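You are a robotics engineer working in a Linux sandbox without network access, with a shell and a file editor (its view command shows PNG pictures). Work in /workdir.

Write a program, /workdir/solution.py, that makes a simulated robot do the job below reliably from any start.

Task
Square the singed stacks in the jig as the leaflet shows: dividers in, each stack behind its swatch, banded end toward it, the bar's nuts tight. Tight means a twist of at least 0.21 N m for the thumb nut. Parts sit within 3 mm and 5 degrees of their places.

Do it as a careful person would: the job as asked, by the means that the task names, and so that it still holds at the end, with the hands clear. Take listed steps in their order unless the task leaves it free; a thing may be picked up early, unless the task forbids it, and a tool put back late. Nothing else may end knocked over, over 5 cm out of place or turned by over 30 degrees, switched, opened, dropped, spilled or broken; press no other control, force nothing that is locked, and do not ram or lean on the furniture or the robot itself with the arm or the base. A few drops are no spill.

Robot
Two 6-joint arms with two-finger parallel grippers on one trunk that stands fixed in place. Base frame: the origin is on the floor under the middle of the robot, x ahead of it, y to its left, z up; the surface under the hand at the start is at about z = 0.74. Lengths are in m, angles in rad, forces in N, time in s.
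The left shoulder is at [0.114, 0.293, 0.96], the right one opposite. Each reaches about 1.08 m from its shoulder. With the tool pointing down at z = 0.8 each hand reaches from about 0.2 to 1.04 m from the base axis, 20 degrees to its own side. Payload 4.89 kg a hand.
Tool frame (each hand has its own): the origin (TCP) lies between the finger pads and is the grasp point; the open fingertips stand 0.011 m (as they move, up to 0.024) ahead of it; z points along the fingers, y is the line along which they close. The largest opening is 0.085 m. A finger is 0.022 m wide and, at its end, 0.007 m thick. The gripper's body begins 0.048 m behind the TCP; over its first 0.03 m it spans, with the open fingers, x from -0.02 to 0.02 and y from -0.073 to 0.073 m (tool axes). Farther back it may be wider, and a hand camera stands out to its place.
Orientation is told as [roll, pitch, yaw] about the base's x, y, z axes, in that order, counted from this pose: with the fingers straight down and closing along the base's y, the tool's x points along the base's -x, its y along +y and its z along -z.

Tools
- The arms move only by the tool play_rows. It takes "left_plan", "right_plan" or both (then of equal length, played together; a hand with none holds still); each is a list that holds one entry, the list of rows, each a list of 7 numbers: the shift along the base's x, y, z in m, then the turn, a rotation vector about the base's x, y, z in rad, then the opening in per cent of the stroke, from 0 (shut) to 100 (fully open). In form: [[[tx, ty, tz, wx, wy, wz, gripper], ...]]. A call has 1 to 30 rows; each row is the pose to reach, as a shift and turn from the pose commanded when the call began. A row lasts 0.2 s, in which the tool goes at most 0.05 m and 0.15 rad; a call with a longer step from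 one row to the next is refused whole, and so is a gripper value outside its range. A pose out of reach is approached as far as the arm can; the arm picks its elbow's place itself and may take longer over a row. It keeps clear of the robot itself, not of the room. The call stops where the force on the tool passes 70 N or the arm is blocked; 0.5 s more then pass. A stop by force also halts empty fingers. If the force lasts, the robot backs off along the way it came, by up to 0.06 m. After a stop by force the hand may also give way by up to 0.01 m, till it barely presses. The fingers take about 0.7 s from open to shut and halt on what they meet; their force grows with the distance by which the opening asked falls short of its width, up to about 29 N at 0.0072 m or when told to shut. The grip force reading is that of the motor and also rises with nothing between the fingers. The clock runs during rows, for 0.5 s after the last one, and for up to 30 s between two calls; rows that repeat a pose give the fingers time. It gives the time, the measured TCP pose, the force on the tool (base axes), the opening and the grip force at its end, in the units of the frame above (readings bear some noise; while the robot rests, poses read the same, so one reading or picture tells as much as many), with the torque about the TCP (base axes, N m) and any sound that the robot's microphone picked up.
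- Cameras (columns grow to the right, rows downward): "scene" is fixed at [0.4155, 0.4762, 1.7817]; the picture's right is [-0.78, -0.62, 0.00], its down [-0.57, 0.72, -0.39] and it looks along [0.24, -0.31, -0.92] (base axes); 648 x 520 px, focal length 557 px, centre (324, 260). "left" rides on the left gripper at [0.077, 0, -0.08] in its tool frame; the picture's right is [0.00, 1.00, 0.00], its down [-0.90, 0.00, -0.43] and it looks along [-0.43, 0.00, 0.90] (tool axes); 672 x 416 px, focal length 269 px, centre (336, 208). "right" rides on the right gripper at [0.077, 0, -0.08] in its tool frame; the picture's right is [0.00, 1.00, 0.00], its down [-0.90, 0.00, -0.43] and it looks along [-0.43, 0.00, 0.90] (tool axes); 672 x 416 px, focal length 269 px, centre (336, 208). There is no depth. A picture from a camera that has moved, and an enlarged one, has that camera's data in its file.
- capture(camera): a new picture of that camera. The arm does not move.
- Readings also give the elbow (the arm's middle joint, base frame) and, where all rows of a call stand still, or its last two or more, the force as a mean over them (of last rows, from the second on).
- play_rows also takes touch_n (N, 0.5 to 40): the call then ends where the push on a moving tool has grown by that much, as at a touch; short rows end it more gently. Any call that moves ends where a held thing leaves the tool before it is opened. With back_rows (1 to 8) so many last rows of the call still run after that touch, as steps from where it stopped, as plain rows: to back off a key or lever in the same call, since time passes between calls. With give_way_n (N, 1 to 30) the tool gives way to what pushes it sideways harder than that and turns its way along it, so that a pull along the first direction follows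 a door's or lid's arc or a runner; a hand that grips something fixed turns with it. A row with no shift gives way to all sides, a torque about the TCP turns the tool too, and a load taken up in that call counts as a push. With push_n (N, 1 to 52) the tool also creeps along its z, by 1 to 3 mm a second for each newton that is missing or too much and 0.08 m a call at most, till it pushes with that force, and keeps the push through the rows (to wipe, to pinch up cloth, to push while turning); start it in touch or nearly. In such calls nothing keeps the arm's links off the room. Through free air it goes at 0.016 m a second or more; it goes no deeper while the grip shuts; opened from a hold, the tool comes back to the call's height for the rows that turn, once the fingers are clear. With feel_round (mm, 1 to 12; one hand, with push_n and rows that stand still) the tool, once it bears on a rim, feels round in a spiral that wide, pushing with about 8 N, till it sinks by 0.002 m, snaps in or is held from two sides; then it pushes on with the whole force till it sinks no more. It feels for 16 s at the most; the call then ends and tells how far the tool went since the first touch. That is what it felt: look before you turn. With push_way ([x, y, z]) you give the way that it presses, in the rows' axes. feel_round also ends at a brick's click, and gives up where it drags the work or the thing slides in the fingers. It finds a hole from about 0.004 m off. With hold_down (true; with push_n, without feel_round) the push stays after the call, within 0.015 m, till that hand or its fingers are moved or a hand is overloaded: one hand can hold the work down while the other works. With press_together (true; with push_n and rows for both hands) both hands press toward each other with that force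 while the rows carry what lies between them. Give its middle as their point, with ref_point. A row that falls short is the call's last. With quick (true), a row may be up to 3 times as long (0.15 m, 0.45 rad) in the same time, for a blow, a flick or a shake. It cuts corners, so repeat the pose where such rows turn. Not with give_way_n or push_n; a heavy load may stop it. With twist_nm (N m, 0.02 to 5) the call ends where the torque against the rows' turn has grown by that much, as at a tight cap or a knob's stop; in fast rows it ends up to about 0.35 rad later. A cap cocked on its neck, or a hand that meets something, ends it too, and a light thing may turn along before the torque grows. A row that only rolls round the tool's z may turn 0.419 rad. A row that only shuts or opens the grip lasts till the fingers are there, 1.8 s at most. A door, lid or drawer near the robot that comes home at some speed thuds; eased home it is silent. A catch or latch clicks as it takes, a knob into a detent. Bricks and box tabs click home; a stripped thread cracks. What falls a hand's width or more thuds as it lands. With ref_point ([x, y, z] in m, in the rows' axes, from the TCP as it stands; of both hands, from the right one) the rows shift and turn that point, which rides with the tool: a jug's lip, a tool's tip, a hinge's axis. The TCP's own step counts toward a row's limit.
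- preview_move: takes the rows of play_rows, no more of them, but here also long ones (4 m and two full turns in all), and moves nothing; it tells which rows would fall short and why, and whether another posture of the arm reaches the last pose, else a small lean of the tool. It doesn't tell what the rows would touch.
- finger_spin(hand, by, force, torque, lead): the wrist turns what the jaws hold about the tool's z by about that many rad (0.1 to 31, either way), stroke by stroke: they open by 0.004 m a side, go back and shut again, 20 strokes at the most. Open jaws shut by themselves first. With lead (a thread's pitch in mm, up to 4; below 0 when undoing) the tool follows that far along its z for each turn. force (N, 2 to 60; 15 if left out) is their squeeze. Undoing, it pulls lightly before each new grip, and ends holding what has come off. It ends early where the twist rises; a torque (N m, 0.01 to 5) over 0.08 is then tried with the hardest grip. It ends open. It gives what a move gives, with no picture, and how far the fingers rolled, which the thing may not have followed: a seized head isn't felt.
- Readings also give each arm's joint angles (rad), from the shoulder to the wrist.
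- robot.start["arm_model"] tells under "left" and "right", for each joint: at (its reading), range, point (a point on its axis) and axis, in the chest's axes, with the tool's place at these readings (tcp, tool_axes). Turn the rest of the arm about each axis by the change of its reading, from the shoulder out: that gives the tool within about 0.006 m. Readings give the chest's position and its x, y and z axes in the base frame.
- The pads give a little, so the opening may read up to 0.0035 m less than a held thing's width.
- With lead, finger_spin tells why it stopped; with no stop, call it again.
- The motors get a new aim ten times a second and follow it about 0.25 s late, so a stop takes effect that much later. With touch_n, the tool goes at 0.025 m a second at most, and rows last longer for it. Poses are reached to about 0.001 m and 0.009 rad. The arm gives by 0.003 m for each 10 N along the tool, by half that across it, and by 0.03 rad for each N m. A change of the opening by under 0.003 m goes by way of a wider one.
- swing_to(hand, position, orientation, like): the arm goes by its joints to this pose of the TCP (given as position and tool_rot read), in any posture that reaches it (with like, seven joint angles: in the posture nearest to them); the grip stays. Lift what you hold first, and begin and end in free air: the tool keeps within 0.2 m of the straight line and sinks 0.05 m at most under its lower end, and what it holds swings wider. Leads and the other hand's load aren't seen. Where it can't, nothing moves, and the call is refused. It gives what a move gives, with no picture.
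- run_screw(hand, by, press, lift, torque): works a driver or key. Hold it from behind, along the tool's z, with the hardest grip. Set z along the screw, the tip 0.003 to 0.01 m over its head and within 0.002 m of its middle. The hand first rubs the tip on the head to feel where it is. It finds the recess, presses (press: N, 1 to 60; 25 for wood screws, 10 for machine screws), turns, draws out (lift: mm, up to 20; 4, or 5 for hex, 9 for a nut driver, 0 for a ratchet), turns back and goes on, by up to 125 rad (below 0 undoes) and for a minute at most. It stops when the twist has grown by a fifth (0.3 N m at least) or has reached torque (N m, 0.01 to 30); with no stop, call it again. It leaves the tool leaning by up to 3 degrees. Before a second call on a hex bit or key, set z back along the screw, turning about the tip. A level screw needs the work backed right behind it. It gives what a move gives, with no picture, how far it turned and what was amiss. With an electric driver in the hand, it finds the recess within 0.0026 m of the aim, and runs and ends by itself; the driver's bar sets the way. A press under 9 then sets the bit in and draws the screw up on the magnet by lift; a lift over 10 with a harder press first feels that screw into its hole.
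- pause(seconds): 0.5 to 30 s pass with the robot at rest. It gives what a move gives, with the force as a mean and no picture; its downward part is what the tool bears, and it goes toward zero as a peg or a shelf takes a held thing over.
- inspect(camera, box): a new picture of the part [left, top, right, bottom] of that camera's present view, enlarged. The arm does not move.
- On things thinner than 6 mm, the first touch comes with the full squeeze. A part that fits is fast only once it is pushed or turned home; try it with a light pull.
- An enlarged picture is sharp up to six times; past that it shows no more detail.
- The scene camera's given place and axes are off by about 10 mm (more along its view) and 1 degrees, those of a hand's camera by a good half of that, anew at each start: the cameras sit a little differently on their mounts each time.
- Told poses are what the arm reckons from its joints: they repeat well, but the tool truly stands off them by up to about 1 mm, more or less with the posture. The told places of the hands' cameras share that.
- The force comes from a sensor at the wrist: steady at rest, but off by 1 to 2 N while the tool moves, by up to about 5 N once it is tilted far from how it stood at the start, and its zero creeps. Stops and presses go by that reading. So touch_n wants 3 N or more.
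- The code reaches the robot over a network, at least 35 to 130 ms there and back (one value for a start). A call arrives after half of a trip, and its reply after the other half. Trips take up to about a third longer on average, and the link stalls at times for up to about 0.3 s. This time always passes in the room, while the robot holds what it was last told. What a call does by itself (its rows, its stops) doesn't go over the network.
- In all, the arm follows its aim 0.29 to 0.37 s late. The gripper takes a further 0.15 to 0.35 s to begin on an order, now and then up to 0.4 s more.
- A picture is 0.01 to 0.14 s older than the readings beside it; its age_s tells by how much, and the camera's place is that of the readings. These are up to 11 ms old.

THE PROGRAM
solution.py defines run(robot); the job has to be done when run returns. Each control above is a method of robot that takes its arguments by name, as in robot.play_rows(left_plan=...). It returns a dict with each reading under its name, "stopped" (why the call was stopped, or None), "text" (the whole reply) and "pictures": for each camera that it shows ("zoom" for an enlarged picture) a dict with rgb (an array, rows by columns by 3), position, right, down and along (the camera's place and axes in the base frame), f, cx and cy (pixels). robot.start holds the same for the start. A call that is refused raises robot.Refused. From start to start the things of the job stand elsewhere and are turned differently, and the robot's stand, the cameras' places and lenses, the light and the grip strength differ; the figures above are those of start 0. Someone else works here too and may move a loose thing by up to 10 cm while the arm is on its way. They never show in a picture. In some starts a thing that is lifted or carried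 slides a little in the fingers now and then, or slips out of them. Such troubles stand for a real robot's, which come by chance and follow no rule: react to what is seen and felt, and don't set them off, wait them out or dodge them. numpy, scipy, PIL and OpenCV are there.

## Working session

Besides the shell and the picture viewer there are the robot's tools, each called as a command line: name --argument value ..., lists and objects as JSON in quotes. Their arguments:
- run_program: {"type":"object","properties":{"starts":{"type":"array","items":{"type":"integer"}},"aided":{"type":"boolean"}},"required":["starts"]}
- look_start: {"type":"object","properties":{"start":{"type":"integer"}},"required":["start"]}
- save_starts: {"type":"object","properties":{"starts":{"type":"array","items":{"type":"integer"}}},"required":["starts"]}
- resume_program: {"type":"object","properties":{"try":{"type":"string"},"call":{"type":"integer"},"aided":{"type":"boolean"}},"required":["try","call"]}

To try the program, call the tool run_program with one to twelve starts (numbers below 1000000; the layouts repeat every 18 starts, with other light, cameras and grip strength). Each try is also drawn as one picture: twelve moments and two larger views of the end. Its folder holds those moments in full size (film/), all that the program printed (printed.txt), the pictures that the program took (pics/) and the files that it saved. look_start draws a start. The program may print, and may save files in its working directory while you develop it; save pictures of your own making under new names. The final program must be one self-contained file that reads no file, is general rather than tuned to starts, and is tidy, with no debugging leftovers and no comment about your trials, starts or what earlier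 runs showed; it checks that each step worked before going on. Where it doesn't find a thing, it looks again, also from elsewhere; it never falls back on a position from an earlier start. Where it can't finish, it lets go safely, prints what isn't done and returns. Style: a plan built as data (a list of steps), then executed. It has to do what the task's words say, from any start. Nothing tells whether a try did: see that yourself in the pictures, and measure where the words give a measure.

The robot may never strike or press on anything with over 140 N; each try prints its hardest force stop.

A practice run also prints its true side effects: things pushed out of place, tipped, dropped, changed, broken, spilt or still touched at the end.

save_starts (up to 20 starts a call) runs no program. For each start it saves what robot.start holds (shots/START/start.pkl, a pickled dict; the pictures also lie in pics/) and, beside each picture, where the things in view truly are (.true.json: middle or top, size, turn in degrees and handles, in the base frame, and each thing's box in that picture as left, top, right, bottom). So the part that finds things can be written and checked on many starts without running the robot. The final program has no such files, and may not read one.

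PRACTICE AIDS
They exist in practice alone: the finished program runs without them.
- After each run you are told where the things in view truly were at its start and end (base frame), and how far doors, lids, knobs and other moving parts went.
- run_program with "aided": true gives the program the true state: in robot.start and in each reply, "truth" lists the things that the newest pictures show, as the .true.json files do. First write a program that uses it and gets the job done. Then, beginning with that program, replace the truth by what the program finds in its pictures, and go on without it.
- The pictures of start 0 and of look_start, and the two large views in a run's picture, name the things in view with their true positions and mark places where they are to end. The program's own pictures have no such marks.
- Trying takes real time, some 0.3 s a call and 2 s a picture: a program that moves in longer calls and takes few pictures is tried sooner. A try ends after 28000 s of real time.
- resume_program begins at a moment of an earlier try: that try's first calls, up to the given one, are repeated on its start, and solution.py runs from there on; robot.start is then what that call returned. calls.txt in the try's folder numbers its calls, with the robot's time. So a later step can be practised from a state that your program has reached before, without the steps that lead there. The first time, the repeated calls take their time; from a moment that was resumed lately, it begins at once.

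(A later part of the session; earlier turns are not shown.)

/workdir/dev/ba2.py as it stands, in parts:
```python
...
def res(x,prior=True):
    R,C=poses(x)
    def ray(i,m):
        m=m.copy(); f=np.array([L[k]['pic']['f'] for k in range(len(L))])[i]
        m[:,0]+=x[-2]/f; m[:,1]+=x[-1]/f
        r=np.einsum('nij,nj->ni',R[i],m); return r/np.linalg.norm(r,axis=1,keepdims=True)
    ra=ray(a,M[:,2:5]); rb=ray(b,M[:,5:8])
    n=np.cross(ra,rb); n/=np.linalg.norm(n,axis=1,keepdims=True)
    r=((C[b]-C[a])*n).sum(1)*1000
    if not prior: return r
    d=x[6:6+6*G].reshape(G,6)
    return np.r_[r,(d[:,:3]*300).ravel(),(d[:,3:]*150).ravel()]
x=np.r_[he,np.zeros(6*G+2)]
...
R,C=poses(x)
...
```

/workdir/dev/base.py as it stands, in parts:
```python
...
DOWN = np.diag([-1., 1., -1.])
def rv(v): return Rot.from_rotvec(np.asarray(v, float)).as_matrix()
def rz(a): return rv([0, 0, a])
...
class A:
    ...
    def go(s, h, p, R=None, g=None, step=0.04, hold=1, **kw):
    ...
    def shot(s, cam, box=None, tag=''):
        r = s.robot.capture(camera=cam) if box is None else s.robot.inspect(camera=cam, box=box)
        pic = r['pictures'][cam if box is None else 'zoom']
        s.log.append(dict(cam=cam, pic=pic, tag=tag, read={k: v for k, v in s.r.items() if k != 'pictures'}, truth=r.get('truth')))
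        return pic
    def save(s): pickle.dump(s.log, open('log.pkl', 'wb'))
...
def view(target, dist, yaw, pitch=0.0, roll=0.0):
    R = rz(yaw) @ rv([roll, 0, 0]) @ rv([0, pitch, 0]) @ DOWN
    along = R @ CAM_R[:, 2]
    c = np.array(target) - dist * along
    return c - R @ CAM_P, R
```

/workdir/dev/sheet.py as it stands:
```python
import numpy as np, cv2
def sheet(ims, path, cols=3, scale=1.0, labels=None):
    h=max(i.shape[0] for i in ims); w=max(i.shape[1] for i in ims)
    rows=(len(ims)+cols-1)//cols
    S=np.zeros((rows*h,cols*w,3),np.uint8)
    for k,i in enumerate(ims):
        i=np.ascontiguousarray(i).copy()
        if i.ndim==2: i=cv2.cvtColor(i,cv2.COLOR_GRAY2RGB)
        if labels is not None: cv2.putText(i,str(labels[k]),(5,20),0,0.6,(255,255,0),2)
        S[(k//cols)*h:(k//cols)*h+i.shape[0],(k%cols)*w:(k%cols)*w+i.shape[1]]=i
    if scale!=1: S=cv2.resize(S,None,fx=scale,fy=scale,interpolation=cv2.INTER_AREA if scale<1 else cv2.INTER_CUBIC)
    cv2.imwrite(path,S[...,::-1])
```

```bash
cd /workdir/dev; python3 - <<'E'
s=open('ba2.py').read()
s=s.replace("""    n=np.cross(ra,rb); n/=np.linalg.norm(n,axis=1,keepdims=True)
    r=((C[b]-C[a])*n).sum(1)*1000
""","""    t=C[b]-C[a]; t/=np.linalg.norm(t,axis=1,keepdims=True)
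    na=np.cross(t,ra); nb=np.cross(t,rb)
    r=(na*rb).sum(1)/np.sqrt((na**2).sum(1)+(nb**2).sum(1))*330
""").replace("d[:,:3]*300","d[:,:3]*1000").replace("d[:,3:]*150","d[:,3:]*500")
open('ba2.py','w').write(s)
E
time python3 ba2.py ../runs/004_start3/log.pkl
```

```text
[-1.42 -3.45 -0.51 -1.6   1.56 -3.95] [ 0.02892318 -0.01867644] 0.1992142661102304 0.8227497815321876
[[ 0.12 -0.1   0.08 -0.   -0.33  0.54]
 [-0.36 -0.02 -0.22 -0.34 -0.14  0.19]
 [ 0.01  0.04 -0.08 -0.28  0.17  0.12]
 [-0.03  0.03 -0.16  0.2   0.04 -0.09]
 [-0.13  0.1  -0.02 -0.27  0.16  0.11]
 [ 0.01  0.01 -0.    0.34 -0.14  0.01]
 [ 0.14 -0.16 -0.08  0.05 -0.15  0.04]
 [-0.26  0.16  0.06  0.24  0.1   0.46]
 [-0.13 -0.47 -0.02  0.92  0.2  -0.21]
 [ 0.07  0.03  0.11  0.12  0.15 -0.31]
 [ 0.31 -0.08 -0.04  0.88 -0.22 -0.1 ]
 [-0.06 -0.01  0.36 -0.78  0.04  0.19]
 [-0.   -0.05  0.03 -0.26 -0.15  0.2 ]
 [-0.08  0.53  0.29 -0.95 -0.33 -0.4 ]
 [ 0.06  0.23  0.36  0.21 -0.27 -0.2 ]
 [-0.01 -0.18  0.04 -0.16 -0.17  0.2 ]
 [-0.03 -0.55  0.03  1.75  0.12 -0.15]
 [ 0.02  0.37 -0.21  0.46  0.23  0.19]
 [ 0.14  0.3  -0.55  0.   -0.04  0.42]
 [ 0.08 -0.1  -0.01  0.23  0.07 -0.15]]
real	0m9.935s
user	0m16.439s
sys	0m0.136s
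```

```bash
cd /workdir/dev; cat > orth.py <<'E'
import pickle, numpy as np, cv2
from base import *
from sheet import sheet
def proj(v,X):
    c=(X-v['C'])@v['R']
    return np.stack([c[...,0]/c[...,2]*v['f']+v['cx']-0.5,c[...,1]/c[...,2]*v['f']+v['cy']-0.5],-1)
def plane(v,o,ex,ey,xr,yr,res,grid=0.01):
    xs=np.arange(xr[0],xr[1],res)+res/2; ys=np.arange(yr[1],yr[0],-res)-res/2
    X=o+xs[None,:,None]*ex+ys[:,None,None]*ey
    uv=proj(v,X).astype(np.float32)
    im=cv2.remap(v['rgb'],uv[...,0],uv[...,1],cv2.INTER_CUBIC)
    if grid:
        for x in np.arange(np.ceil(xr[0]/grid),xr[1]/grid):
            for y in np.arange(np.ceil(yr[0]/grid),yr[1]/grid):
                i=int(round((x*grid-xr[0])/res-0.5)); j=int(round((yr[1]-y*grid)/res-0.5))
                if 0<=i<im.shape[1] and 0<=j<im.shape[0]:
                    if x%5==0 and y%5==0: cv2.drawMarker(im,(i,j),(255,0,255),cv2.MARKER_CROSS,7)
                    else: im[j,i]=(0,255,255)
    return im
def tri(V,obs):
    A_=[];b=[]
    for i,(u,w) in obs:
        v=V[i]; d=v['R']@np.array([(u+0.5-v['cx'])/v['f'],(w+0.5-v['cy'])/v['f'],1]); d/=np.linalg.norm(d)
        Pm=np.eye(3)-np.outer(d,d); A_.append(Pm); b.append(Pm@v['C'])
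    return np.linalg.lstsq(np.vstack(A_),np.hstack(b),rcond=None)[0]
E
python3 - <<'E'
from orth import *
V=pickle.load(open('../runs/004_start3/views.pkl','rb'))
J=np.array([0.761,0.156,0.74]); R=rz(np.radians(-135))
def j(p): return np.round(R.T@(p-J),4)
print('corner',j(tri(V,[(1,(172,93)),(5,(171,68)),(12,(505,384))])))
print('corner',j(tri(V,[(1,(502,93)),(5,(503,68)),(12,(175,384))])))
print('studtop',j(tri(V,[(1,(557,305)),(5,(611,225)),(12,(68,239))])))
print('studtop',j(tri(V,[(1,(116,304)),(5,(63,224)),(12,(616,241))])))
print('studsh',j(tri(V,[(1,(538,281)),(5,(575,223)),(12,(103,236))])))
print('base',j(tri(V,[(1,(150,82)),(5,(151,85)),(12,(524,365))])))
E
cat base.py > ../solution.py; cat >> ../solution.py <<'E'
def run(robot):
    a = A(robot)
    d = np.radians
    a.go('right', [0.45, -0.45, 1.08])
    J0 = np.array([0.761, 0.156, 0.74]); RJ = rz(d(-135))
    def zoom(pic, t, k):
        M = np.array([pic['right'], pic['down'], pic['along']]); c = M @ (t - pic['position'])
        u, w = c[0] / c[2] * pic['f'] + pic['cx'], c[1] / c[2] * pic['f'] + pic['cy']
        a.shot('left', [int(u - 336 / k), int(w - 208 / k), int(u + 336 / k), int(w + 208 / k)], tag='z')
    def v(t, dist, yaw, pitch=0, roll=0, tag='', zooms=()):
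        p, R = view(t, dist, d(yaw), d(pitch), d(roll))
        r = a.go('left', p, R, hold=3)
        print(tag, np.round(p, 3), r['left_position'], r['stopped'])
        pic = a.shot('left', tag=tag)
        for z, k in zooms: zoom(pic, z, k)
    j = lambda *x: J0 + RJ @ np.array(x)
    v(j(0, 0, .04), 0.34, -45, 0, tag='jig')
    v(j(0, -.1, .04), 0.22, -45, -25, tag='jig', zooms=[(j(0, -.1, .035), 5), (j(.09, -.095, .04), 5), (j(0.122, 0, .13), 4)])
    v(j(0, -.1, .04), 0.24, -45, 0, tag='jig', zooms=[(j(0, -.1, .035), 5), (j(.09, -.095, .04), 5), (j(0.09, .095, .04), 5)])
    v(j(0, -.1, .04), 0.28, -45, 20, tag='jig', zooms=[(j(0, -.1, .035), 6), (j(.09, -.095, .04), 6)])
    v(j(0.1, 0, .1), 0.24, -135, 0, tag='jig', zooms=[(j(0.122, 0, .14), 6), (j(.09, -.095, .04), 5)])
    v(j(0.1, 0, .1), 0.24, -135, -25, tag='jig', zooms=[(j(0.122, 0, .14), 6)])
    v(j(0.1, 0, .1), 0.26, -45, -25, tag='jig', zooms=[(j(0.122, 0, .14), 6), (j(.0, .095, .03), 6)])
    S = np.array([0.878, 0.384, 0.80])
    v(S, 0.30, 47, -20, tag='st', zooms=[(S, 2.5)])
    v(S, 0.26, 47, -35, tag='st', zooms=[(S, 2.5)])
    v(S, 0.28, 47, 0, tag='st', zooms=[(S, 2.5)])
    v(S, 0.28, -43, 0, tag='st', zooms=[(S, 2.5)])
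    S = np.array([0.576, 0.052, 0.80])
    v(S, 0.30, -133, 0, tag='st', zooms=[(S, 2.5)])
    v(S, 0.28, -133, -25, tag='st', zooms=[(S, 2.5)])
    a.save()
E
```

```text
corner [ 0.1088 -0.1028  0.0552]
corner [-0.1065 -0.1036  0.0543]
studtop [-0.1224 -0.0045  0.1487]
studtop [ 0.1243 -0.0047  0.15  ]
studsh [-0.1202 -0.0043  0.1231]
base [ 0.1379 -0.1031  0.0136]
```

run_program --starts '[3]'

```text
start 3: the program ran to its end; ended at 45 s after 46 calls; force stops 0; side effects: none; picture: runs/005_start3/film.png
truly, at the start (base frame, m): squaring jig middle [0.761, 0.156, 0.815], turned -135.0 degrees; black lining stack middle [0.477, -0.053, 0.802], turned -133.0 degrees; blue lining stack middle [0.878, 0.384, 0.802], turned -133.0 degrees; grey lining stack middle [0.576, 0.052, 0.802], turned 47.0 degrees; brown lining stack middle [0.976, 0.49, 0.802], turned -133.0 degrees; divider middle [1.025, 0.542, 0.784], turned -133.0 degrees; divider middle [0.924, 0.434, 0.784], turned -133.0 degrees; divider middle [0.529, 0.003, 0.784], turned -133.0 degrees; clamp bar middle [0.403, -0.087, 0.756], turned -43.0 degrees; thumb nut middle [0.872, 0.586, 0.757], turned 137.0 degrees; thumb nut middle [0.774, 0.456, 0.757], turned 67.0 degrees; divider board middle [0.48, -0.006, 0.75], turned -133.0 degrees; squaring leaflet middle [0.92, -0.069, 0.873], turned -127.0 degrees
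truly, at the end (base frame, m): squaring jig middle [0.761, 0.156, 0.815], turned -135.0 degrees; black lining stack middle [0.477, -0.053, 0.802], turned -133.0 degrees; blue lining stack middle [0.878, 0.384, 0.802], turned -133.0 degrees; grey lining stack middle [0.576, 0.052, 0.802], turned 47.0 degrees; brown lining stack middle [0.976, 0.49, 0.802], turned -133.0 degrees; divider middle [1.025, 0.542, 0.784], turned -133.0 degrees; divider middle [0.924, 0.434, 0.784], turned -133.0 degrees; divider middle [0.529, 0.003, 0.784], turned -133.0 degrees; clamp bar middle [0.403, -0.087, 0.756], turned -43.0 degrees; thumb nut middle [0.872, 0.586, 0.757], turned 137.0 degrees; thumb nut middle [0.774, 0.456, 0.757], turned 67.0 degrees; sandal leaflet middle [0.471, -0.698, 0.983], turned -135.0 degrees; divider board middle [0.48, -0.006, 0.75], turned -133.0 degrees; squaring leaflet middle [0.92, -0.069, 0.873], turned -127.0 degrees
jig [0.712 0.205 1.007] [0.7114, 0.2049, 1.0068] None
jig [0.644 0.273 0.88 ] [0.6434, 0.2739, 0.8806] None
jig [0.672 0.245 0.917] [0.672, 0.245, 0.9158] None
jig [0.703 0.214 0.957] [0.7032, 0.2138, 0.9572] None
jig [0.709 0.104 0.977] [0.7092, 0.104, 0.9766] None
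jig [0.748 0.143 0.953] [0.7477, 0.1436, 0.9538] None
jig [0.622 0.154 0.965] [0.6221, 0.1535, 0.9647] None
st [0.8   0.3   0.961] [0.7997, 0.3002, 0.961] None
st [0.798 0.298 0.907] [0.798, 0.2984, 0.9067] None
st [0.848 0.352 0.973] [0.8486, 0.3522, 0.9726] None
st [0.846 0.414 0.973] [0.8464, 0.4135, 0.9729] None
st [0.612 0.09  0.991] [0.6114, 0.0895, 0.9909] None
st [0.653 0.134 0.938] [0.6528, 0.1346, 0.9382] None
```

```bash
cd /workdir/dev; python3 - <<'E'
import pickle
L=pickle.load(open('../runs/004_start3/log.pkl','rb'))+pickle.load(open('../runs/005_start3/log.pkl','rb'))
import os; os.makedirs('../tmp/m',exist_ok=True)
pickle.dump(L,open('../tmp/m/log.pkl','wb'))
from sheet import *
k=[i for i,l in enumerate(L) if l['tag']=='z']
print(k)
sheet([L[i]['pic']['rgb'] for i in [38,39,40,42,43,46,49,52,55]],'../tmp/a.png',3,labels=[38,39,40,42,43,46,49,52,55])
sheet([L[i]['pic']['rgb'] for i in k[-6:]],'../tmp/b.png',3,labels=k[-6:])
E
python3 ba.py ../tmp/m/log.pkl; python3 ba2.py ../tmp/m/log.pkl | head -1
```

```text
[38, 39, 40, 42, 43, 44, 46, 47, 49, 50, 52, 54, 55, 57, 59, 61, 63, 65, 67]
15689
[-1.56 -3.54 -0.42 -1.71  2.05 -3.37] 0.4578201679495469 0.7052074702020524
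[0.02 0.02 0.02 0.06 0.06 0.05]
[-1.74 -3.5  -0.46 -1.93  1.64 -3.34 -0.28  0.21  1.04 -0.39] 0.4527140297173207 0.7060360762317547
[0.03 0.03 0.07 0.11 0.07 0.05 0.21 0.14 0.08 0.16]
[-1.39 -3.43 -0.54 -1.36  1.6  -4.1 ] [ 0.03124509 -0.00409063] 0.23140453273815925 0.7822040920390082
```

View /workdir/tmp/a.png

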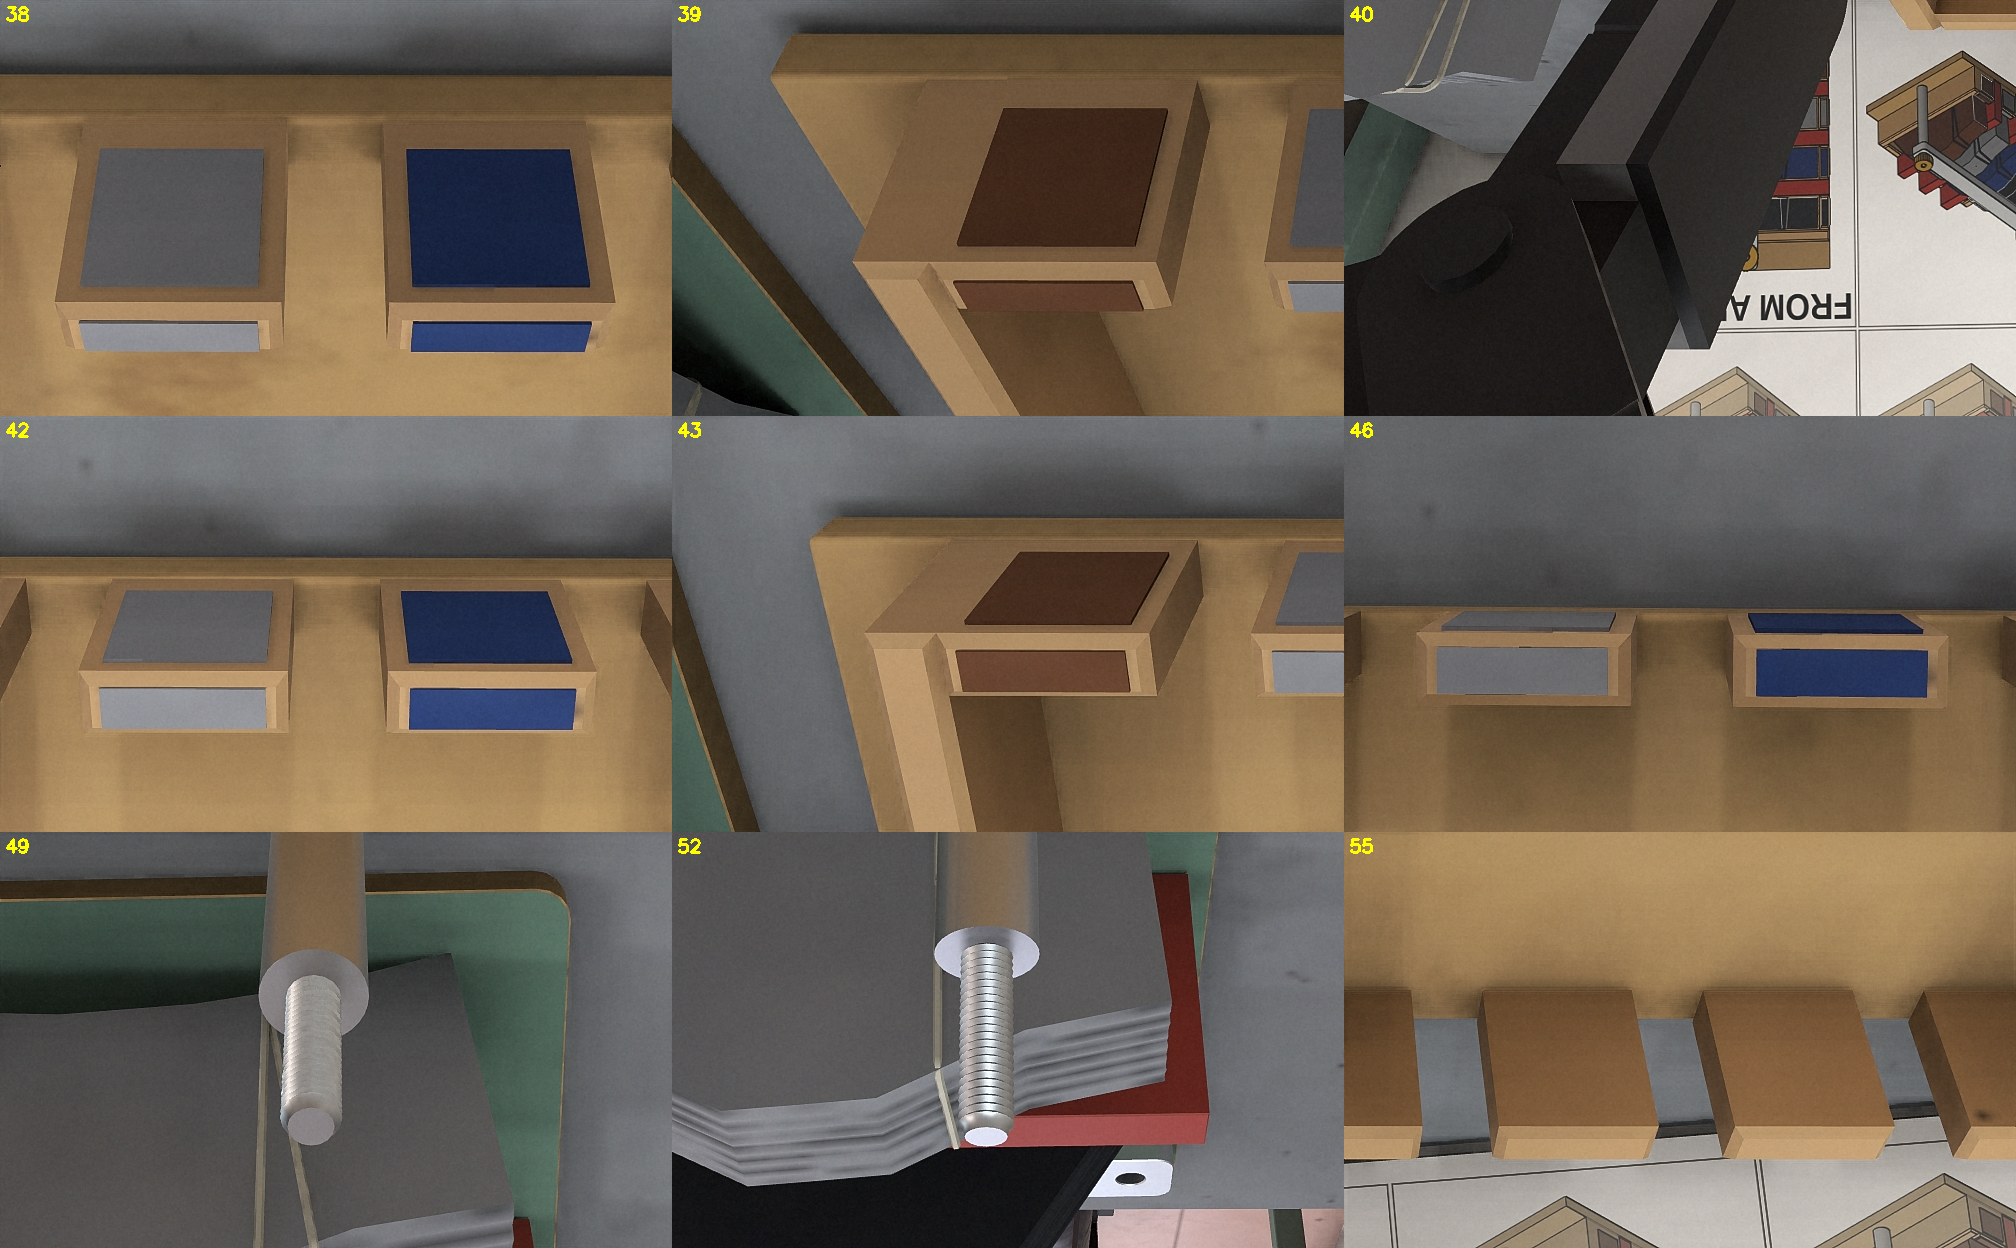

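View /workdir/tmp/b.png

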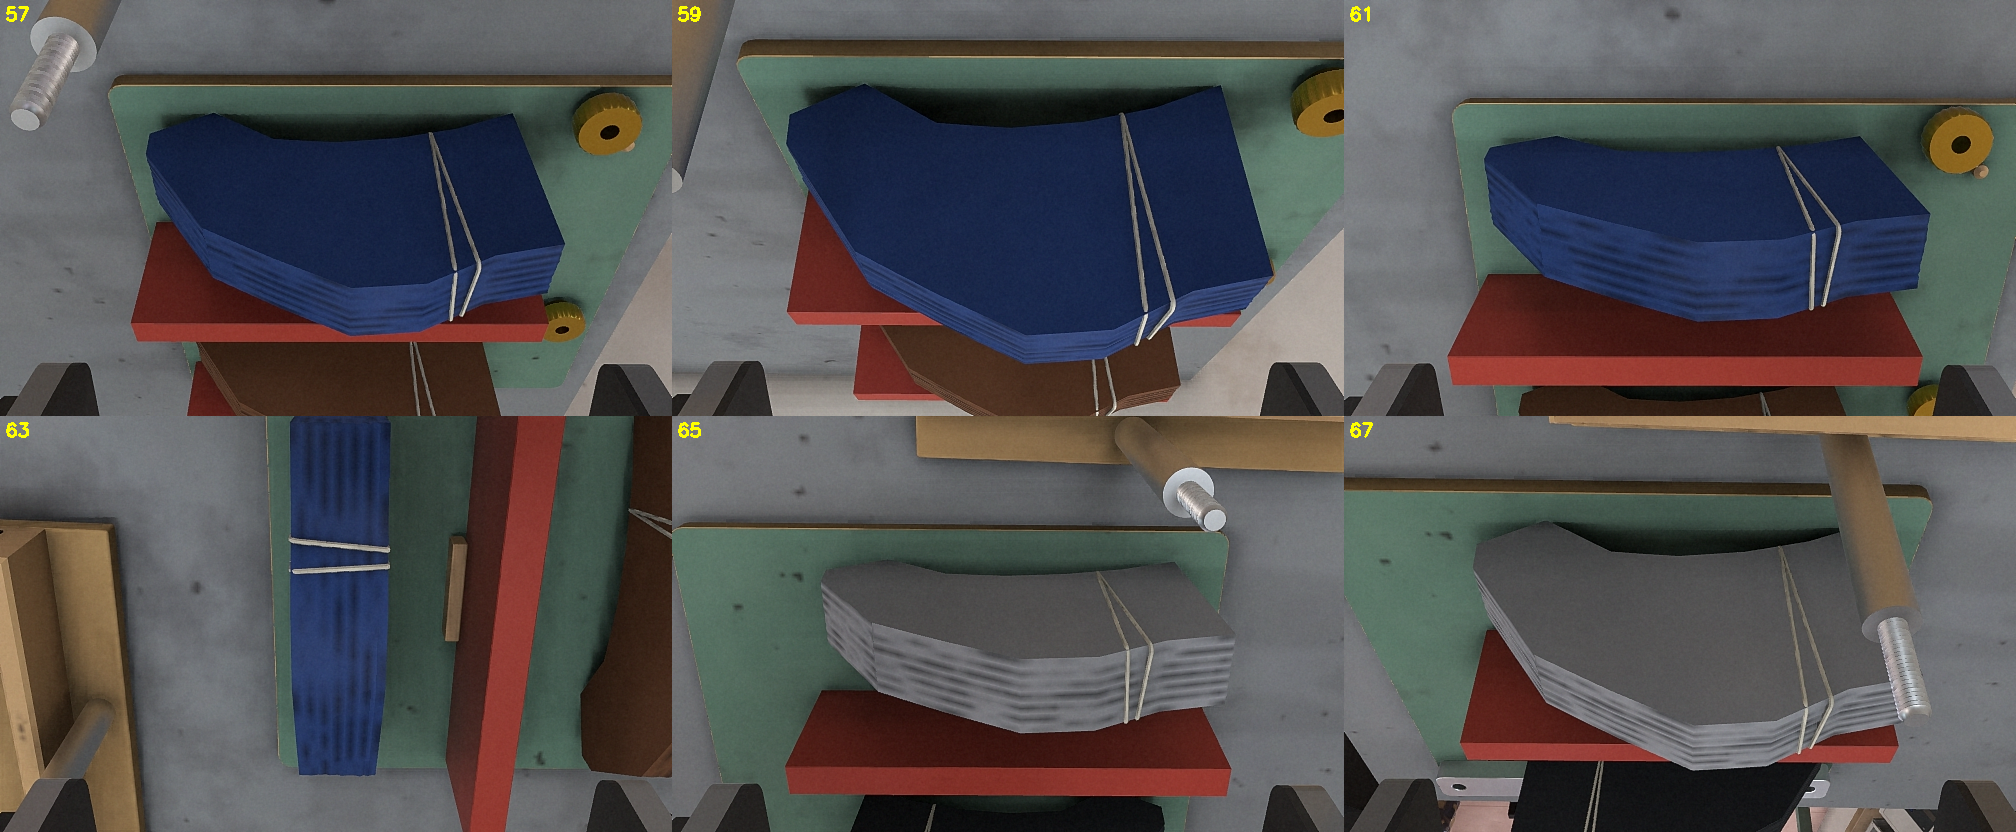

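```bash
cd /workdir/dev; python3 - <<'E'
from orth import *
V=pickle.load(open('../tmp/m/views.pkl','rb'))
R=rz(np.radians(-133)); o=np.array([0.878,0.384,0.749])+R[:,0]*0.0155
a=plane(V[59],o,R[:,1],np.array([0,0,1.]),(-.1,.1),(-.01,.115),0.0002)
R=rz(np.radians(47)); o=np.array([0.576,0.052,0.749])+R[:,0]*0.0155
b=plane(V[67],o,R[:,1],np.array([0,0,1.]),(-.1,.1),(-.01,.115),0.0002)
sheet([np.clip(a*1.6,0,255).astype('uint8'),np.clip(b*1.4,0,255).astype('uint8')],'../tmp/a.png',2)
E
```

```text
(no output)
```

View /workdir/tmp/a.png

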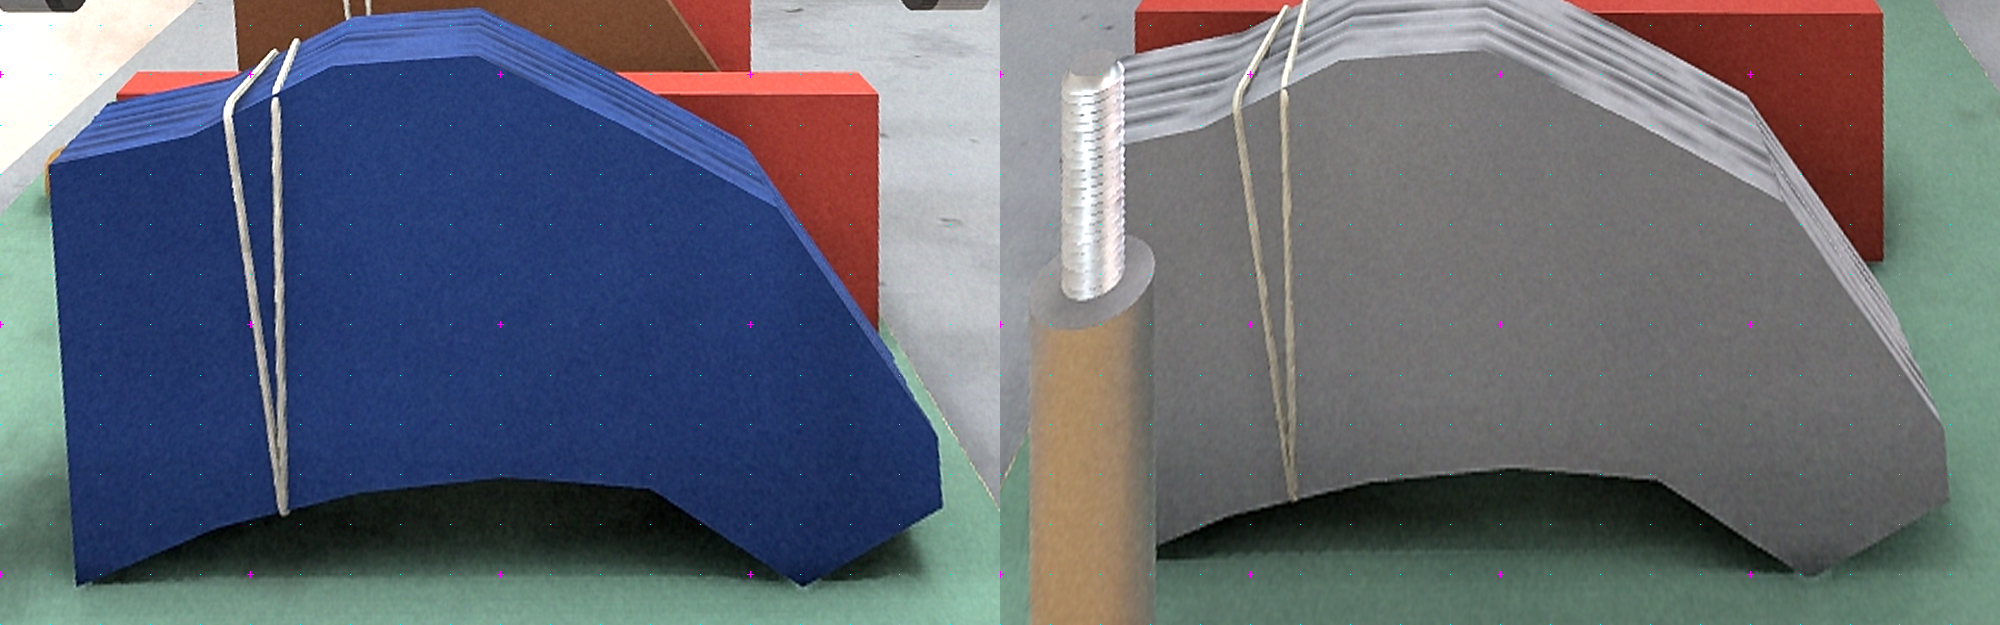

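```bash
cd /workdir/dev; cat > meas.py <<'E'
"""Dimension measurement: parametric edge lists fitted to the calibrated views."""
from orth import *
from scipy.optimize import least_squares
from scipy.spatial import ConvexHull
def hull(P):
    e=np.unique(np.round(ConvexHull(P).equations,6),axis=0); return e
def box(x0,x1,y0,y1,z0,z1): return np.array([[x,y,z] for x in(x0,x1) for y in(y0,y1) for z in(z0,z1)])
def blocked(X,C,solids,eps=0.0004):
    out=np.zeros(len(X),bool)
    for e in solids:
        a=X@e[:,:3].T+e[:,3]+eps; b=(C@e[:,:3].T+e[:,3]+eps)[None]
        with np.errstate(all='ignore'): t=a/(a-b)
        lo=np.where((a>0)&(b<=0),t,0).max(1); hi=np.where((a<=0)&(b>0),t,1).min(1)
        out|=(lo<hi)&~((a>0)&(b>0)).any(1)
    return out
def sample(edges,ns):
    X=[];T=[]
    for (a,b),n in zip(edges,ns):
        a=np.array(a,float);b=np.array(b,float); s=(np.arange(n)+1)/(n+1)
        X.append(a+s[:,None]*(b-a)); T.append(np.tile((b-a)/np.linalg.norm(b-a),(n,1)))
    return np.vstack(X),np.vstack(T)
def find(v,X,T,rad):
    uv=proj(v,X); t=proj(v,X+T*1e-4)-uv; t/=np.linalg.norm(t,axis=1,keepdims=True); n=np.c_[-t[:,1],t[:,0]]
    s=np.arange(-rad-1,rad+1.01,0.25); k=np.arange(-2,3)
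    G=uv[:,None,None]+s[None,:,None,None]*n[:,None,None]+k[None,None,:,None]*t[:,None,None]
    G=G.reshape(len(X),-1,2).astype(np.float32)
    if 'fl' not in v: v['fl']=cv2.GaussianBlur(v['rgb'].astype(np.float32),(0,0),0.6)
    P=cv2.remap(v['fl'],G[...,0],G[...,1],cv2.INTER_CUBIC).reshape(len(X),len(s),5,3).mean(2)
    g=np.linalg.norm(P[:,4:]-P[:,:-4],axis=2); s=s[2:-2]
    pk=(g[:,1:-1]>=g[:,:-2])&(g[:,1:-1]>g[:,2:]); sc=pk*np.minimum(g[:,1:-1],15)*np.exp(-s[1:-1]**2/rad**2)
    j=sc.argmax(1)+1; i=np.arange(len(X)); a,b,c=g[i,j-1],g[i,j],g[i,j+1]
    d=s[j]+0.25*0.5*(a-c)/np.minimum(a-2*b+c,-1e-6)
    ok=(sc.max(1)>3)&(uv[:,0]>5)&(uv[:,0]<666)&(uv[:,1]>5)&(uv[:,1]<410)
    return uv+d[:,None]*n,n,ok
def fit(V,idx,model,p0,pose,fixed=(),step=0.002,rads=(2,1.2,0.8,0.6),free=False):
    names=[k for k in p0 if k not in fixed]
    ed,so=model(p0); ns=[max(1,int(np.linalg.norm(np.subtract(a,b))/step)) for a,b in ed]
    def world(x):
        p=dict(p0); p.update(zip(names,x[6:6+len(names)])); ed,so=model(p); X,T=sample(ed,ns)
        R=rv([0,0,x[5]])@rv([x[3],x[4],0]); return X,T,so,R,x[:3]
    x=np.r_[pose[:3],0,0,pose[3],[p0[k] for k in names],np.zeros(3*len(idx))]; x0=x.copy(); m=6+len(names)
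    for rad in rads:
        X,T,so,R,t=world(x); so=[hull(s) for s in so]; obs=[]
        for q,i in enumerate(idx):
            v=V[i]; vis=~blocked(X,(v['C']-t)@R,so); W=X@R.T+t+x[m+3*q:m+3*q+3]
            vis&=((W-v['C'])@v['R'][:,2]>0.05); vis=np.flatnonzero(vis)
            dist=np.linalg.norm(t-v['C'])
            uv,n,ok=find(v,W[vis],T[vis]@R.T,max(1.5,rad*1e-3*v['f']/dist)); obs.append((v,vis[ok],uv[ok],n[ok],dist/v['f']*1000))
        def res(x):
            X,T,so,R,t=world(x); W=X@R.T+t
            return np.r_[np.hstack([((proj(v,W[k]+x[m+3*q:m+3*q+3])-uv)*n).sum(1)*min(1,1) for q,(v,k,uv,n,s) in enumerate(obs)]),x[m:]*3000,(x[3:5])*(10 if free else 3000)]
        s=least_squares(res,x,loss='cauchy',f_scale=max(0.4,rad/2),max_nfev=12,x_scale=1e-3); x=s.x
    print('pose',np.round(x[:3],4),np.round(np.degrees(x[3:6]),2),'med px',np.median(np.abs(s.fun)).round(3),len(s.fun))
    print({k:round(float(a*1000),2) for k,a in zip(names,x[6:])})
    return x,obs,world
def draw(obs,k):
    v,_,uv,n,s=obs[k]; im=v['rgb'].copy()
    for p in uv: im[int(round(p[1])),int(round(p[0]))]=(0,255,0)
    return im
def loop(P): return [(P[i],P[(i+1)%len(P)]) for i in range(len(P))]
def rect(x0,x1,y0,y1,z): return loop([(x0,y0,z),(x1,y0,z),(x1,y1,z),(x0,y1,z)])
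def circle(c,r,n=24): return loop([(c[0]+r/np.cos(np.pi/n)*np.cos(a),c[1]+r/np.cos(np.pi/n)*np.sin(a),c[2]) for a in np.arange(n)*2*np.pi/n])
def cyl(c,r,z0,z1): return np.array([(c[0]+r*np.cos(a),c[1]+r*np.sin(a),z) for a in np.arange(16)*np.pi/8 for z in(z0,z1)])
E
cat > mj.py <<'E'
from meas import *
V=pickle.load(open('../tmp/m/views.pkl','rb'))
def jig(p):
    g=type('P',(),p); E=[];S=[]
    E+=rect(-g.bx,g.bx,-g.by,g.by,g.bz); S.append(box(-g.bx,g.bx,-g.by,g.by,0,g.bz))
    E+=rect(-g.bx,g.bx,-g.by,g.by,0)
    hc=g.h-g.cz
    def tooth(x0,x1,y0,y1):
        S.append(np.vstack([box(x0,x1,y0,y1,g.bz,hc),box(x0+g.c,x1-g.c,y0+g.c,y1-g.c,hc,g.h)]))
    xs=[(-g.xo,-g.pi-g.s/2),(-g.pi+g.s/2,-g.s/2),(g.s/2,g.pi-g.s/2),(g.pi+g.s/2,g.xo)]
    for sg in(-1,1):
        y0,y1=sorted((sg*g.yi,sg*g.yo))
        for k,(x0,x1) in enumerate(xs):
            tooth(x0,x1,y0,y1)
            if k in(1,2): E+=rect(x0,x1,y0,y1,hc)
            for x in (x0,x1):
                for y in (y0,y1):
                    if abs(x)<0.1 or abs(y)>0.1: E.append(((x,y,g.bz),(x,y,hc)))
            if k in(1,2) and sg>0: E+=rect(x0+g.c,x1-g.c,y0+g.c,y1-g.c,g.h)
        x0,x1=sorted((sg*g.xi,sg*g.xo)); tooth(x0,x1,-g.yo,g.yo)
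        for x in(x0,x1): E.append(((x,-g.yi,hc),(x,g.yi,hc))); E.append(((x,-g.yi,g.bz),(x,g.yi,g.bz)))
        c=(sg*g.sx,g.sy)
        E+=circle((*c,g.sz),g.sr)+circle((*c,g.tz),g.tr); S+=[cyl(c,g.sr,g.bz,g.sz),cyl(c,0.004,g.sz,g.tz-0.0015)]
    for k in(-1.5,-.5,.5,1.5):
        x=k*g.wp
        E+=rect(x-g.ww,x+g.ww,g.wy0,g.wy1,g.wz)
        E+=loop([(x-g.fw,g.fy,g.fz0),(x+g.fw,g.fy,g.fz0),(x+g.fw,g.fy,g.fz1),(x-g.fw,g.fy,g.fz1)])
    return E,S
p=dict(bx=137,by=103,bz=12,h=54,cz=2,c=2,xo=107.5,xi=95.5,pi=51.8,s=17.5,yi=91,yo=103,sx=123,sy=-4.4,sz=123,sr=8,tz=151,tr=2.8,wp=51.8,ww=14,wy0=-101,wy1=-93,wz=54.3,fw=14,fy=-103.5,fz0=20,fz1=48)
p={k:v/1000 for k,v in p.items()}
idx=[1,5,7,9,12,17,19,38,39,42,43,44,46,47,49,50,52,54,55]
x,obs,w=fit(V,idx,jig,p,[0.761,0.156,0.74,np.radians(-135)],rads=(2,1.5,1,0.8,0.6,0.5))
sheet([draw(obs,k) for k in(1,7,11,16)],'../tmp/a.png',2)
E
time python3 mj.py
```

```text
pose [0.7594 0.1555 0.7425] [-7.0000e-02 -1.5000e-01 -1.3503e+02] med px 0.175 15339
{'bx': 136.67, 'by': 102.97, 'bz': 10.07, 'h': 52.86, 'cz': 2.05, 'c': 1.99, 'xo': 107.28, 'xi': 96.52, 'pi': 52.44, 's': 16.93, 'yi': 90.98, 'yo': 103.02, 'sx': 123.02, 'sy': -4.01, 'sz': 117.47, 'sr': 8.01, 'tz': 147.48, 'tr': 2.98, 'wp': 52.41, 'ww': 14.09, 'wy0': -100.97, 'wy1': -93.07, 'wz': 53.13, 'fw': 14.02, 'fy': -103.85, 'fz0': 18.96, 'fz1': 48.65}
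real	0m36.624s
user	0m41.179s
sys	0m0.800s
```

View /workdir/tmp/a.png

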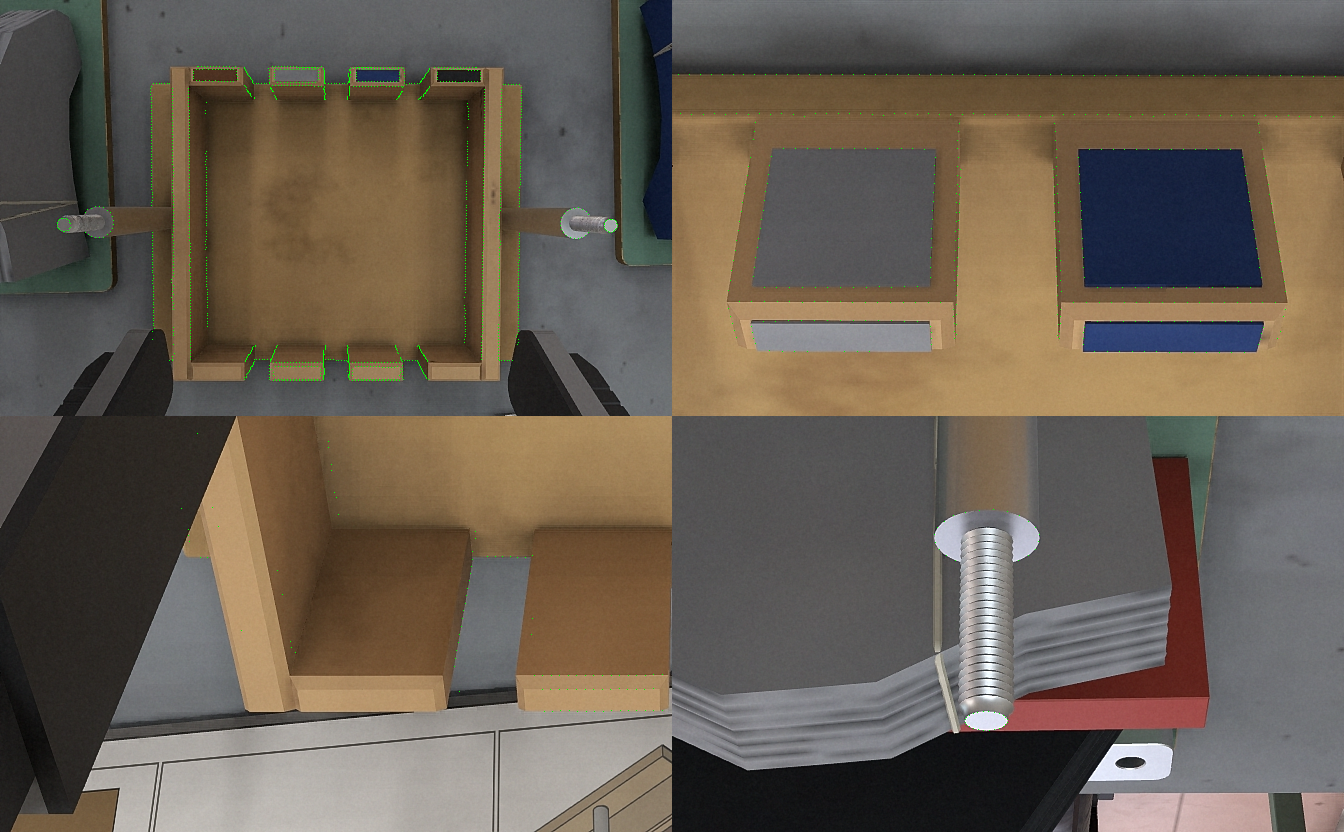

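```bash
cd /workdir/dev; python3 - <<'E'
s=open('mj.py').read()
s=s.replace("    E+=rect(-g.bx,g.bx,-g.by,g.by,0)\n","")
s=s.replace("for x in(x0,x1): E.append(((x,-g.yi,hc),(x,g.yi,hc))); E.append(((x,-g.yi,g.bz),(x,g.yi,g.bz)))",
"for x,z in((sg*g.xi,hc),(sg*g.xo2,g.zo)): E.append(((x,-g.yi,z),(x,g.yi,z)))\n        S[-1]=np.vstack([box(x0,x1,-g.yo,g.yo,g.bz,hc-.001)])")
s=s.replace("p=dict(bx=137,by=103,bz=12,h=54,cz=2,c=2,xo=107.5,xi=95.5,pi=51.8,s=17.5,","p=dict(xo2=107.5,zo=54,bx=136.7,by=103,bz=12,h=55,cz=2,c=2,xo=107.5,xi=96.5,pi=52.4,s=17,")
s=s.replace("sy=-4.4,sz=123,sr=8,tz=151,tr=2.8,wp=51.8","sy=-4,sz=120,sr=8,tz=150,tr=3,wp=52.4").replace("wz=54.3","wz=55.5").replace("fz0=20,fz1=48","fz0=21,fz1=51")
s=s.replace("[0.761,0.156,0.74,np.radians(-135)],rads=(2,1.5,1,0.8,0.6,0.5)","[0.7594,0.1555,0.74,np.radians(-135)],fixed=('tz',),rads=(1.2,1,0.8,0.6,0.5)")
open('mj.py','w').write(s)
E
python3 mj.py
cat > ms.py <<'E'
from meas import *
V=pickle.load(open('../tmp/m/views.pkl','rb'))
PR=[(-83.8,0),(-89.4,84.2),(-60.8,90.2),(-32.6,104),(-3.4,106),(56.6,75.8),(88.4,30),(89.4,15.8),(61.6,0),(31,19.4),(2.2,21.6),(-26.8,18.8),(-55.6,11.6)]
def stack(p):
    Q=[(p[f'y{i}'],p[f'z{i}']) for i in range(13)]; w=p['w']
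    E=loop([(w,*q) for q in Q])+loop([(-w,*q) for q in Q])+[((-w,*Q[i]),(w,*Q[i])) for i in(1,5,6,7)]
    S=[np.array([(s*w,*Q[i]) for s in(-1,1) for i in ids]) for ids in((0,1,2,12),(12,2,3,11),(11,3,4,10),(10,4,5,9),(9,5,6,7,8))]
    return E,S
p={'w':0.016}
for i,(y,z) in enumerate(PR): p[f'y{i}']=y/1000; p[f'z{i}']=z/1000
fit(V,[27,28,29,30,31,56,57,58,59,60,61,62,63],stack,p,[0.8765,0.3835,0.749,np.radians(-133)],fixed=('y1','z0','z8'),rads=(2.5,2,1.5,1,0.8,0.6))
fit(V,[0,1,20,21,22,23,25,26,49,52,64,65,66,67],stack,p,[0.575,0.052,0.749,np.radians(47)],fixed=('y1','z0','z8'),rads=(2.5,2,1.5,1,0.8,0.6))
def div(p):
    g=type('P',(),p); B=(-g.w,g.w,-g.l,g.l)
    return rect(*B,g.h)+rect(*B,0)+[((x,y,0),(x,y,g.h)) for x in B[:2] for y in B[2:]],[box(*B,0,g.h)]
fit(V,[20,21,22,23,24,25,26,64,65,67],div,dict(w=.008,l=.103,h=.07),[0.528,0.003,0.749,np.radians(-133)])
fit(V,[27,28,29,30,31,57,59,61,63],div,dict(w=.008,l=.103,h=.07),[0.923,0.434,0.749,np.radians(-133)])
def bar(p):
    g=type('P',(),p); c=0.005
    return [((-g.l+c,y,z),(g.l-c,y,z)) for y in(-g.w,g.w) for z in (0,g.h)]+[((x,-g.w+c,g.h),(x,g.w-c,g.h)) for x in(-g.l,g.l)]+circle((g.s,0,g.h),g.r,12)+circle((-g.s,0,g.h),g.r,12),[box(-g.l,g.l,-g.w,g.w,0,g.h)]
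fit(V,[20,21,22,23,24,25,26],bar,dict(w=.014,l=.137,h=.014,s=.123,r=.005),[0.402,-0.087,0.749,np.radians(-43)])
def nut(p):
    g=type('P',(),p)
    return circle((0,0,g.h),g.R)+circle((0,0,g.h),g.r,12),[cyl((0,0),g.R,0,g.h)]
fit(V,[28,31,32,33,34,35,57,61],nut,dict(R=.0145,r=.0045,h=.017),[0.773,0.456,0.749,0],fixed=('h',))
sheet([V[33]['rgb'],V[35]['rgb']],'../tmp/a.png',2)
E
python3 ms.py
```

```text
pose [0.7594 0.1555 0.7399] [-7.0000e-02 -1.6000e-01 -1.3503e+02] med px 0.136 14335
{'xo2': 106.42, 'zo': 55.56, 'bx': 136.76, 'by': 102.9, 'bz': 12.36, 'h': 55.43, 'cz': 2.04, 'c': 1.99, 'xo': 108.41, 'xi': 96.38, 'pi': 52.44, 's': 16.93, 'yi': 90.95, 'yo': 102.99, 'sx': 122.95, 'sy': -3.99, 'sz': 120.01, 'sr': 8.01, 'tr': 2.97, 'wp': 52.44, 'ww': 14.1, 'wy0': -100.94, 'wy1': -93.02, 'wz': 55.64, 'fw': 14.02, 'fy': -103.82, 'fz0': 21.4, 'fz1': 51.09}
pose [0.877  0.3836 0.7478] [-0.0000e+00 -1.0000e-01 -1.3295e+02] med px 0.116 4779
{'w': 16.05, 'y0': -83.81, 'z1': 83.87, 'y2': -60.96, 'z2': 89.81, 'y3': -33.08, 'z3': 103.61, 'y4': -3.35, 'z4': 105.74, 'y5': 55.35, 'z5': 75.91, 'y6': 87.39, 'z6': 29.91, 'y7': 88.28, 'z7': 15.78, 'y8': 60.52, 'y9': 29.97, 'z9': 19.65, 'y10': 1.45, 'z10': 21.86, 'y11': -27.32, 'z11': 18.82, 'y12': -56.22, 'z12': 11.75}
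pose [0.5747 0.0524 0.749 ] [ 0.    0.09 46.54] med px 0.154 4710
{'w': 16.13, 'y0': -83.55, 'z1': 83.61, 'y2': -61.14, 'z2': 89.46, 'y3': -33.11, 'z3': 103.37, 'y4': -3.41, 'z4': 105.56, 'y5': 55.41, 'z5': 75.62, 'y6': 87.51, 'z6': 29.81, 'y7': 88.42, 'z7': 15.96, 'y8': 60.66, 'y9': 30.4, 'z9': 19.55, 'y10': 1.54, 'z10': 21.8, 'y11': -27.28, 'z11': 18.68, 'y12': -55.08, 'z12': 11.76}
pose [0.5281 0.0027 0.7505] [-7.0000e-02 -2.1000e-01 -1.3348e+02] med px 0.12 3868
{'w': 7.94, 'l': 102.86, 'h': 68.12}
pose [0.923  0.4337 0.7494] [-9.0000e-02 -2.8000e-01 -1.3295e+02] med px 0.145 3012
{'w': 8.06, 'l': 102.96, 'h': 67.81}
pose [ 0.4018 -0.0868  0.7497] [ -0.     0.08 -43.5 ] med px 0.142 2760
{'w': 13.88, 'l': 136.77, 'h': 13.07, 's': 122.92, 'r': 4.47}
pose [0.7729 0.4559 0.748 ] [-0.    0.    8.17] med px 0.122 313
{'R': 14.02, 'r': 4.29}
```

View /workdir/tmp/a.png

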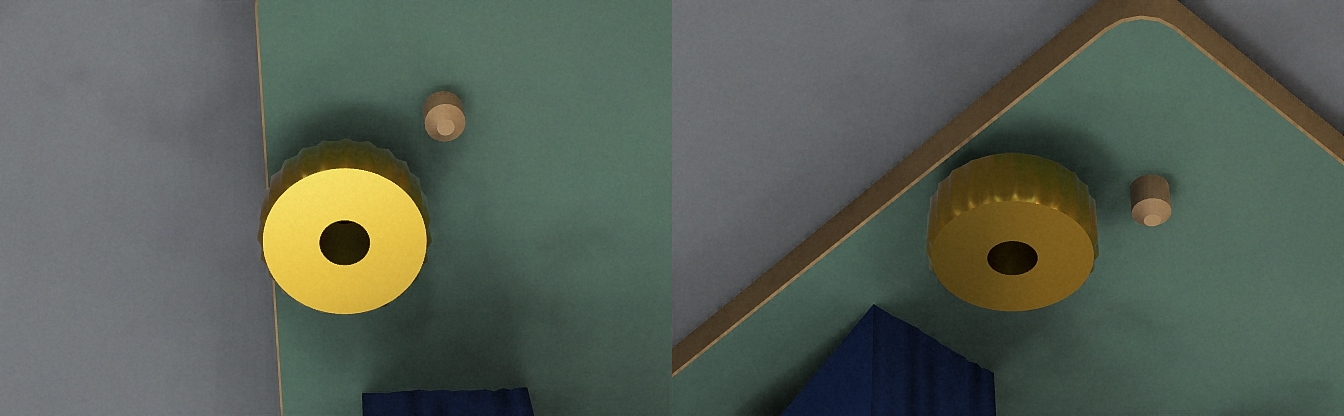

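```bash
cd /workdir/dev; cat base.py > ../solution.py; cat >> ../solution.py <<'E'
def run(robot):
    a = A(robot)
    d = np.radians
    T = np.array([0.62, 0.27, 1.10])
    a.go('left', T, rz(d(-120)) @ DOWN)
    a.go('right', [0.5, -0.02, 1.15], rz(d(60)) @ DOWN)
    p, R = view(T + [0, 0, 0.05], 0.42, d(60), d(-64.5))
    print(p)
    a.go('right', p, R, hold=3)
    box = [336 - 112, 208 - 70, 336 + 112, 208 + 70]
    for g in (100, 60, 42, 22):
        a.go('left', T, rz(d(-120)) @ DOWN, g=g, hold=6)
        print(g, a.r['left_grip_width'], a.r['left_gripper_force'])
        a.shot('right', box); a.shot('left')
    a.go('left', T, rz(d(-30)) @ DOWN, g=42, hold=3)
    a.shot('right', box); a.shot('right')
    a.save()
E
```

```text
(no output)
```

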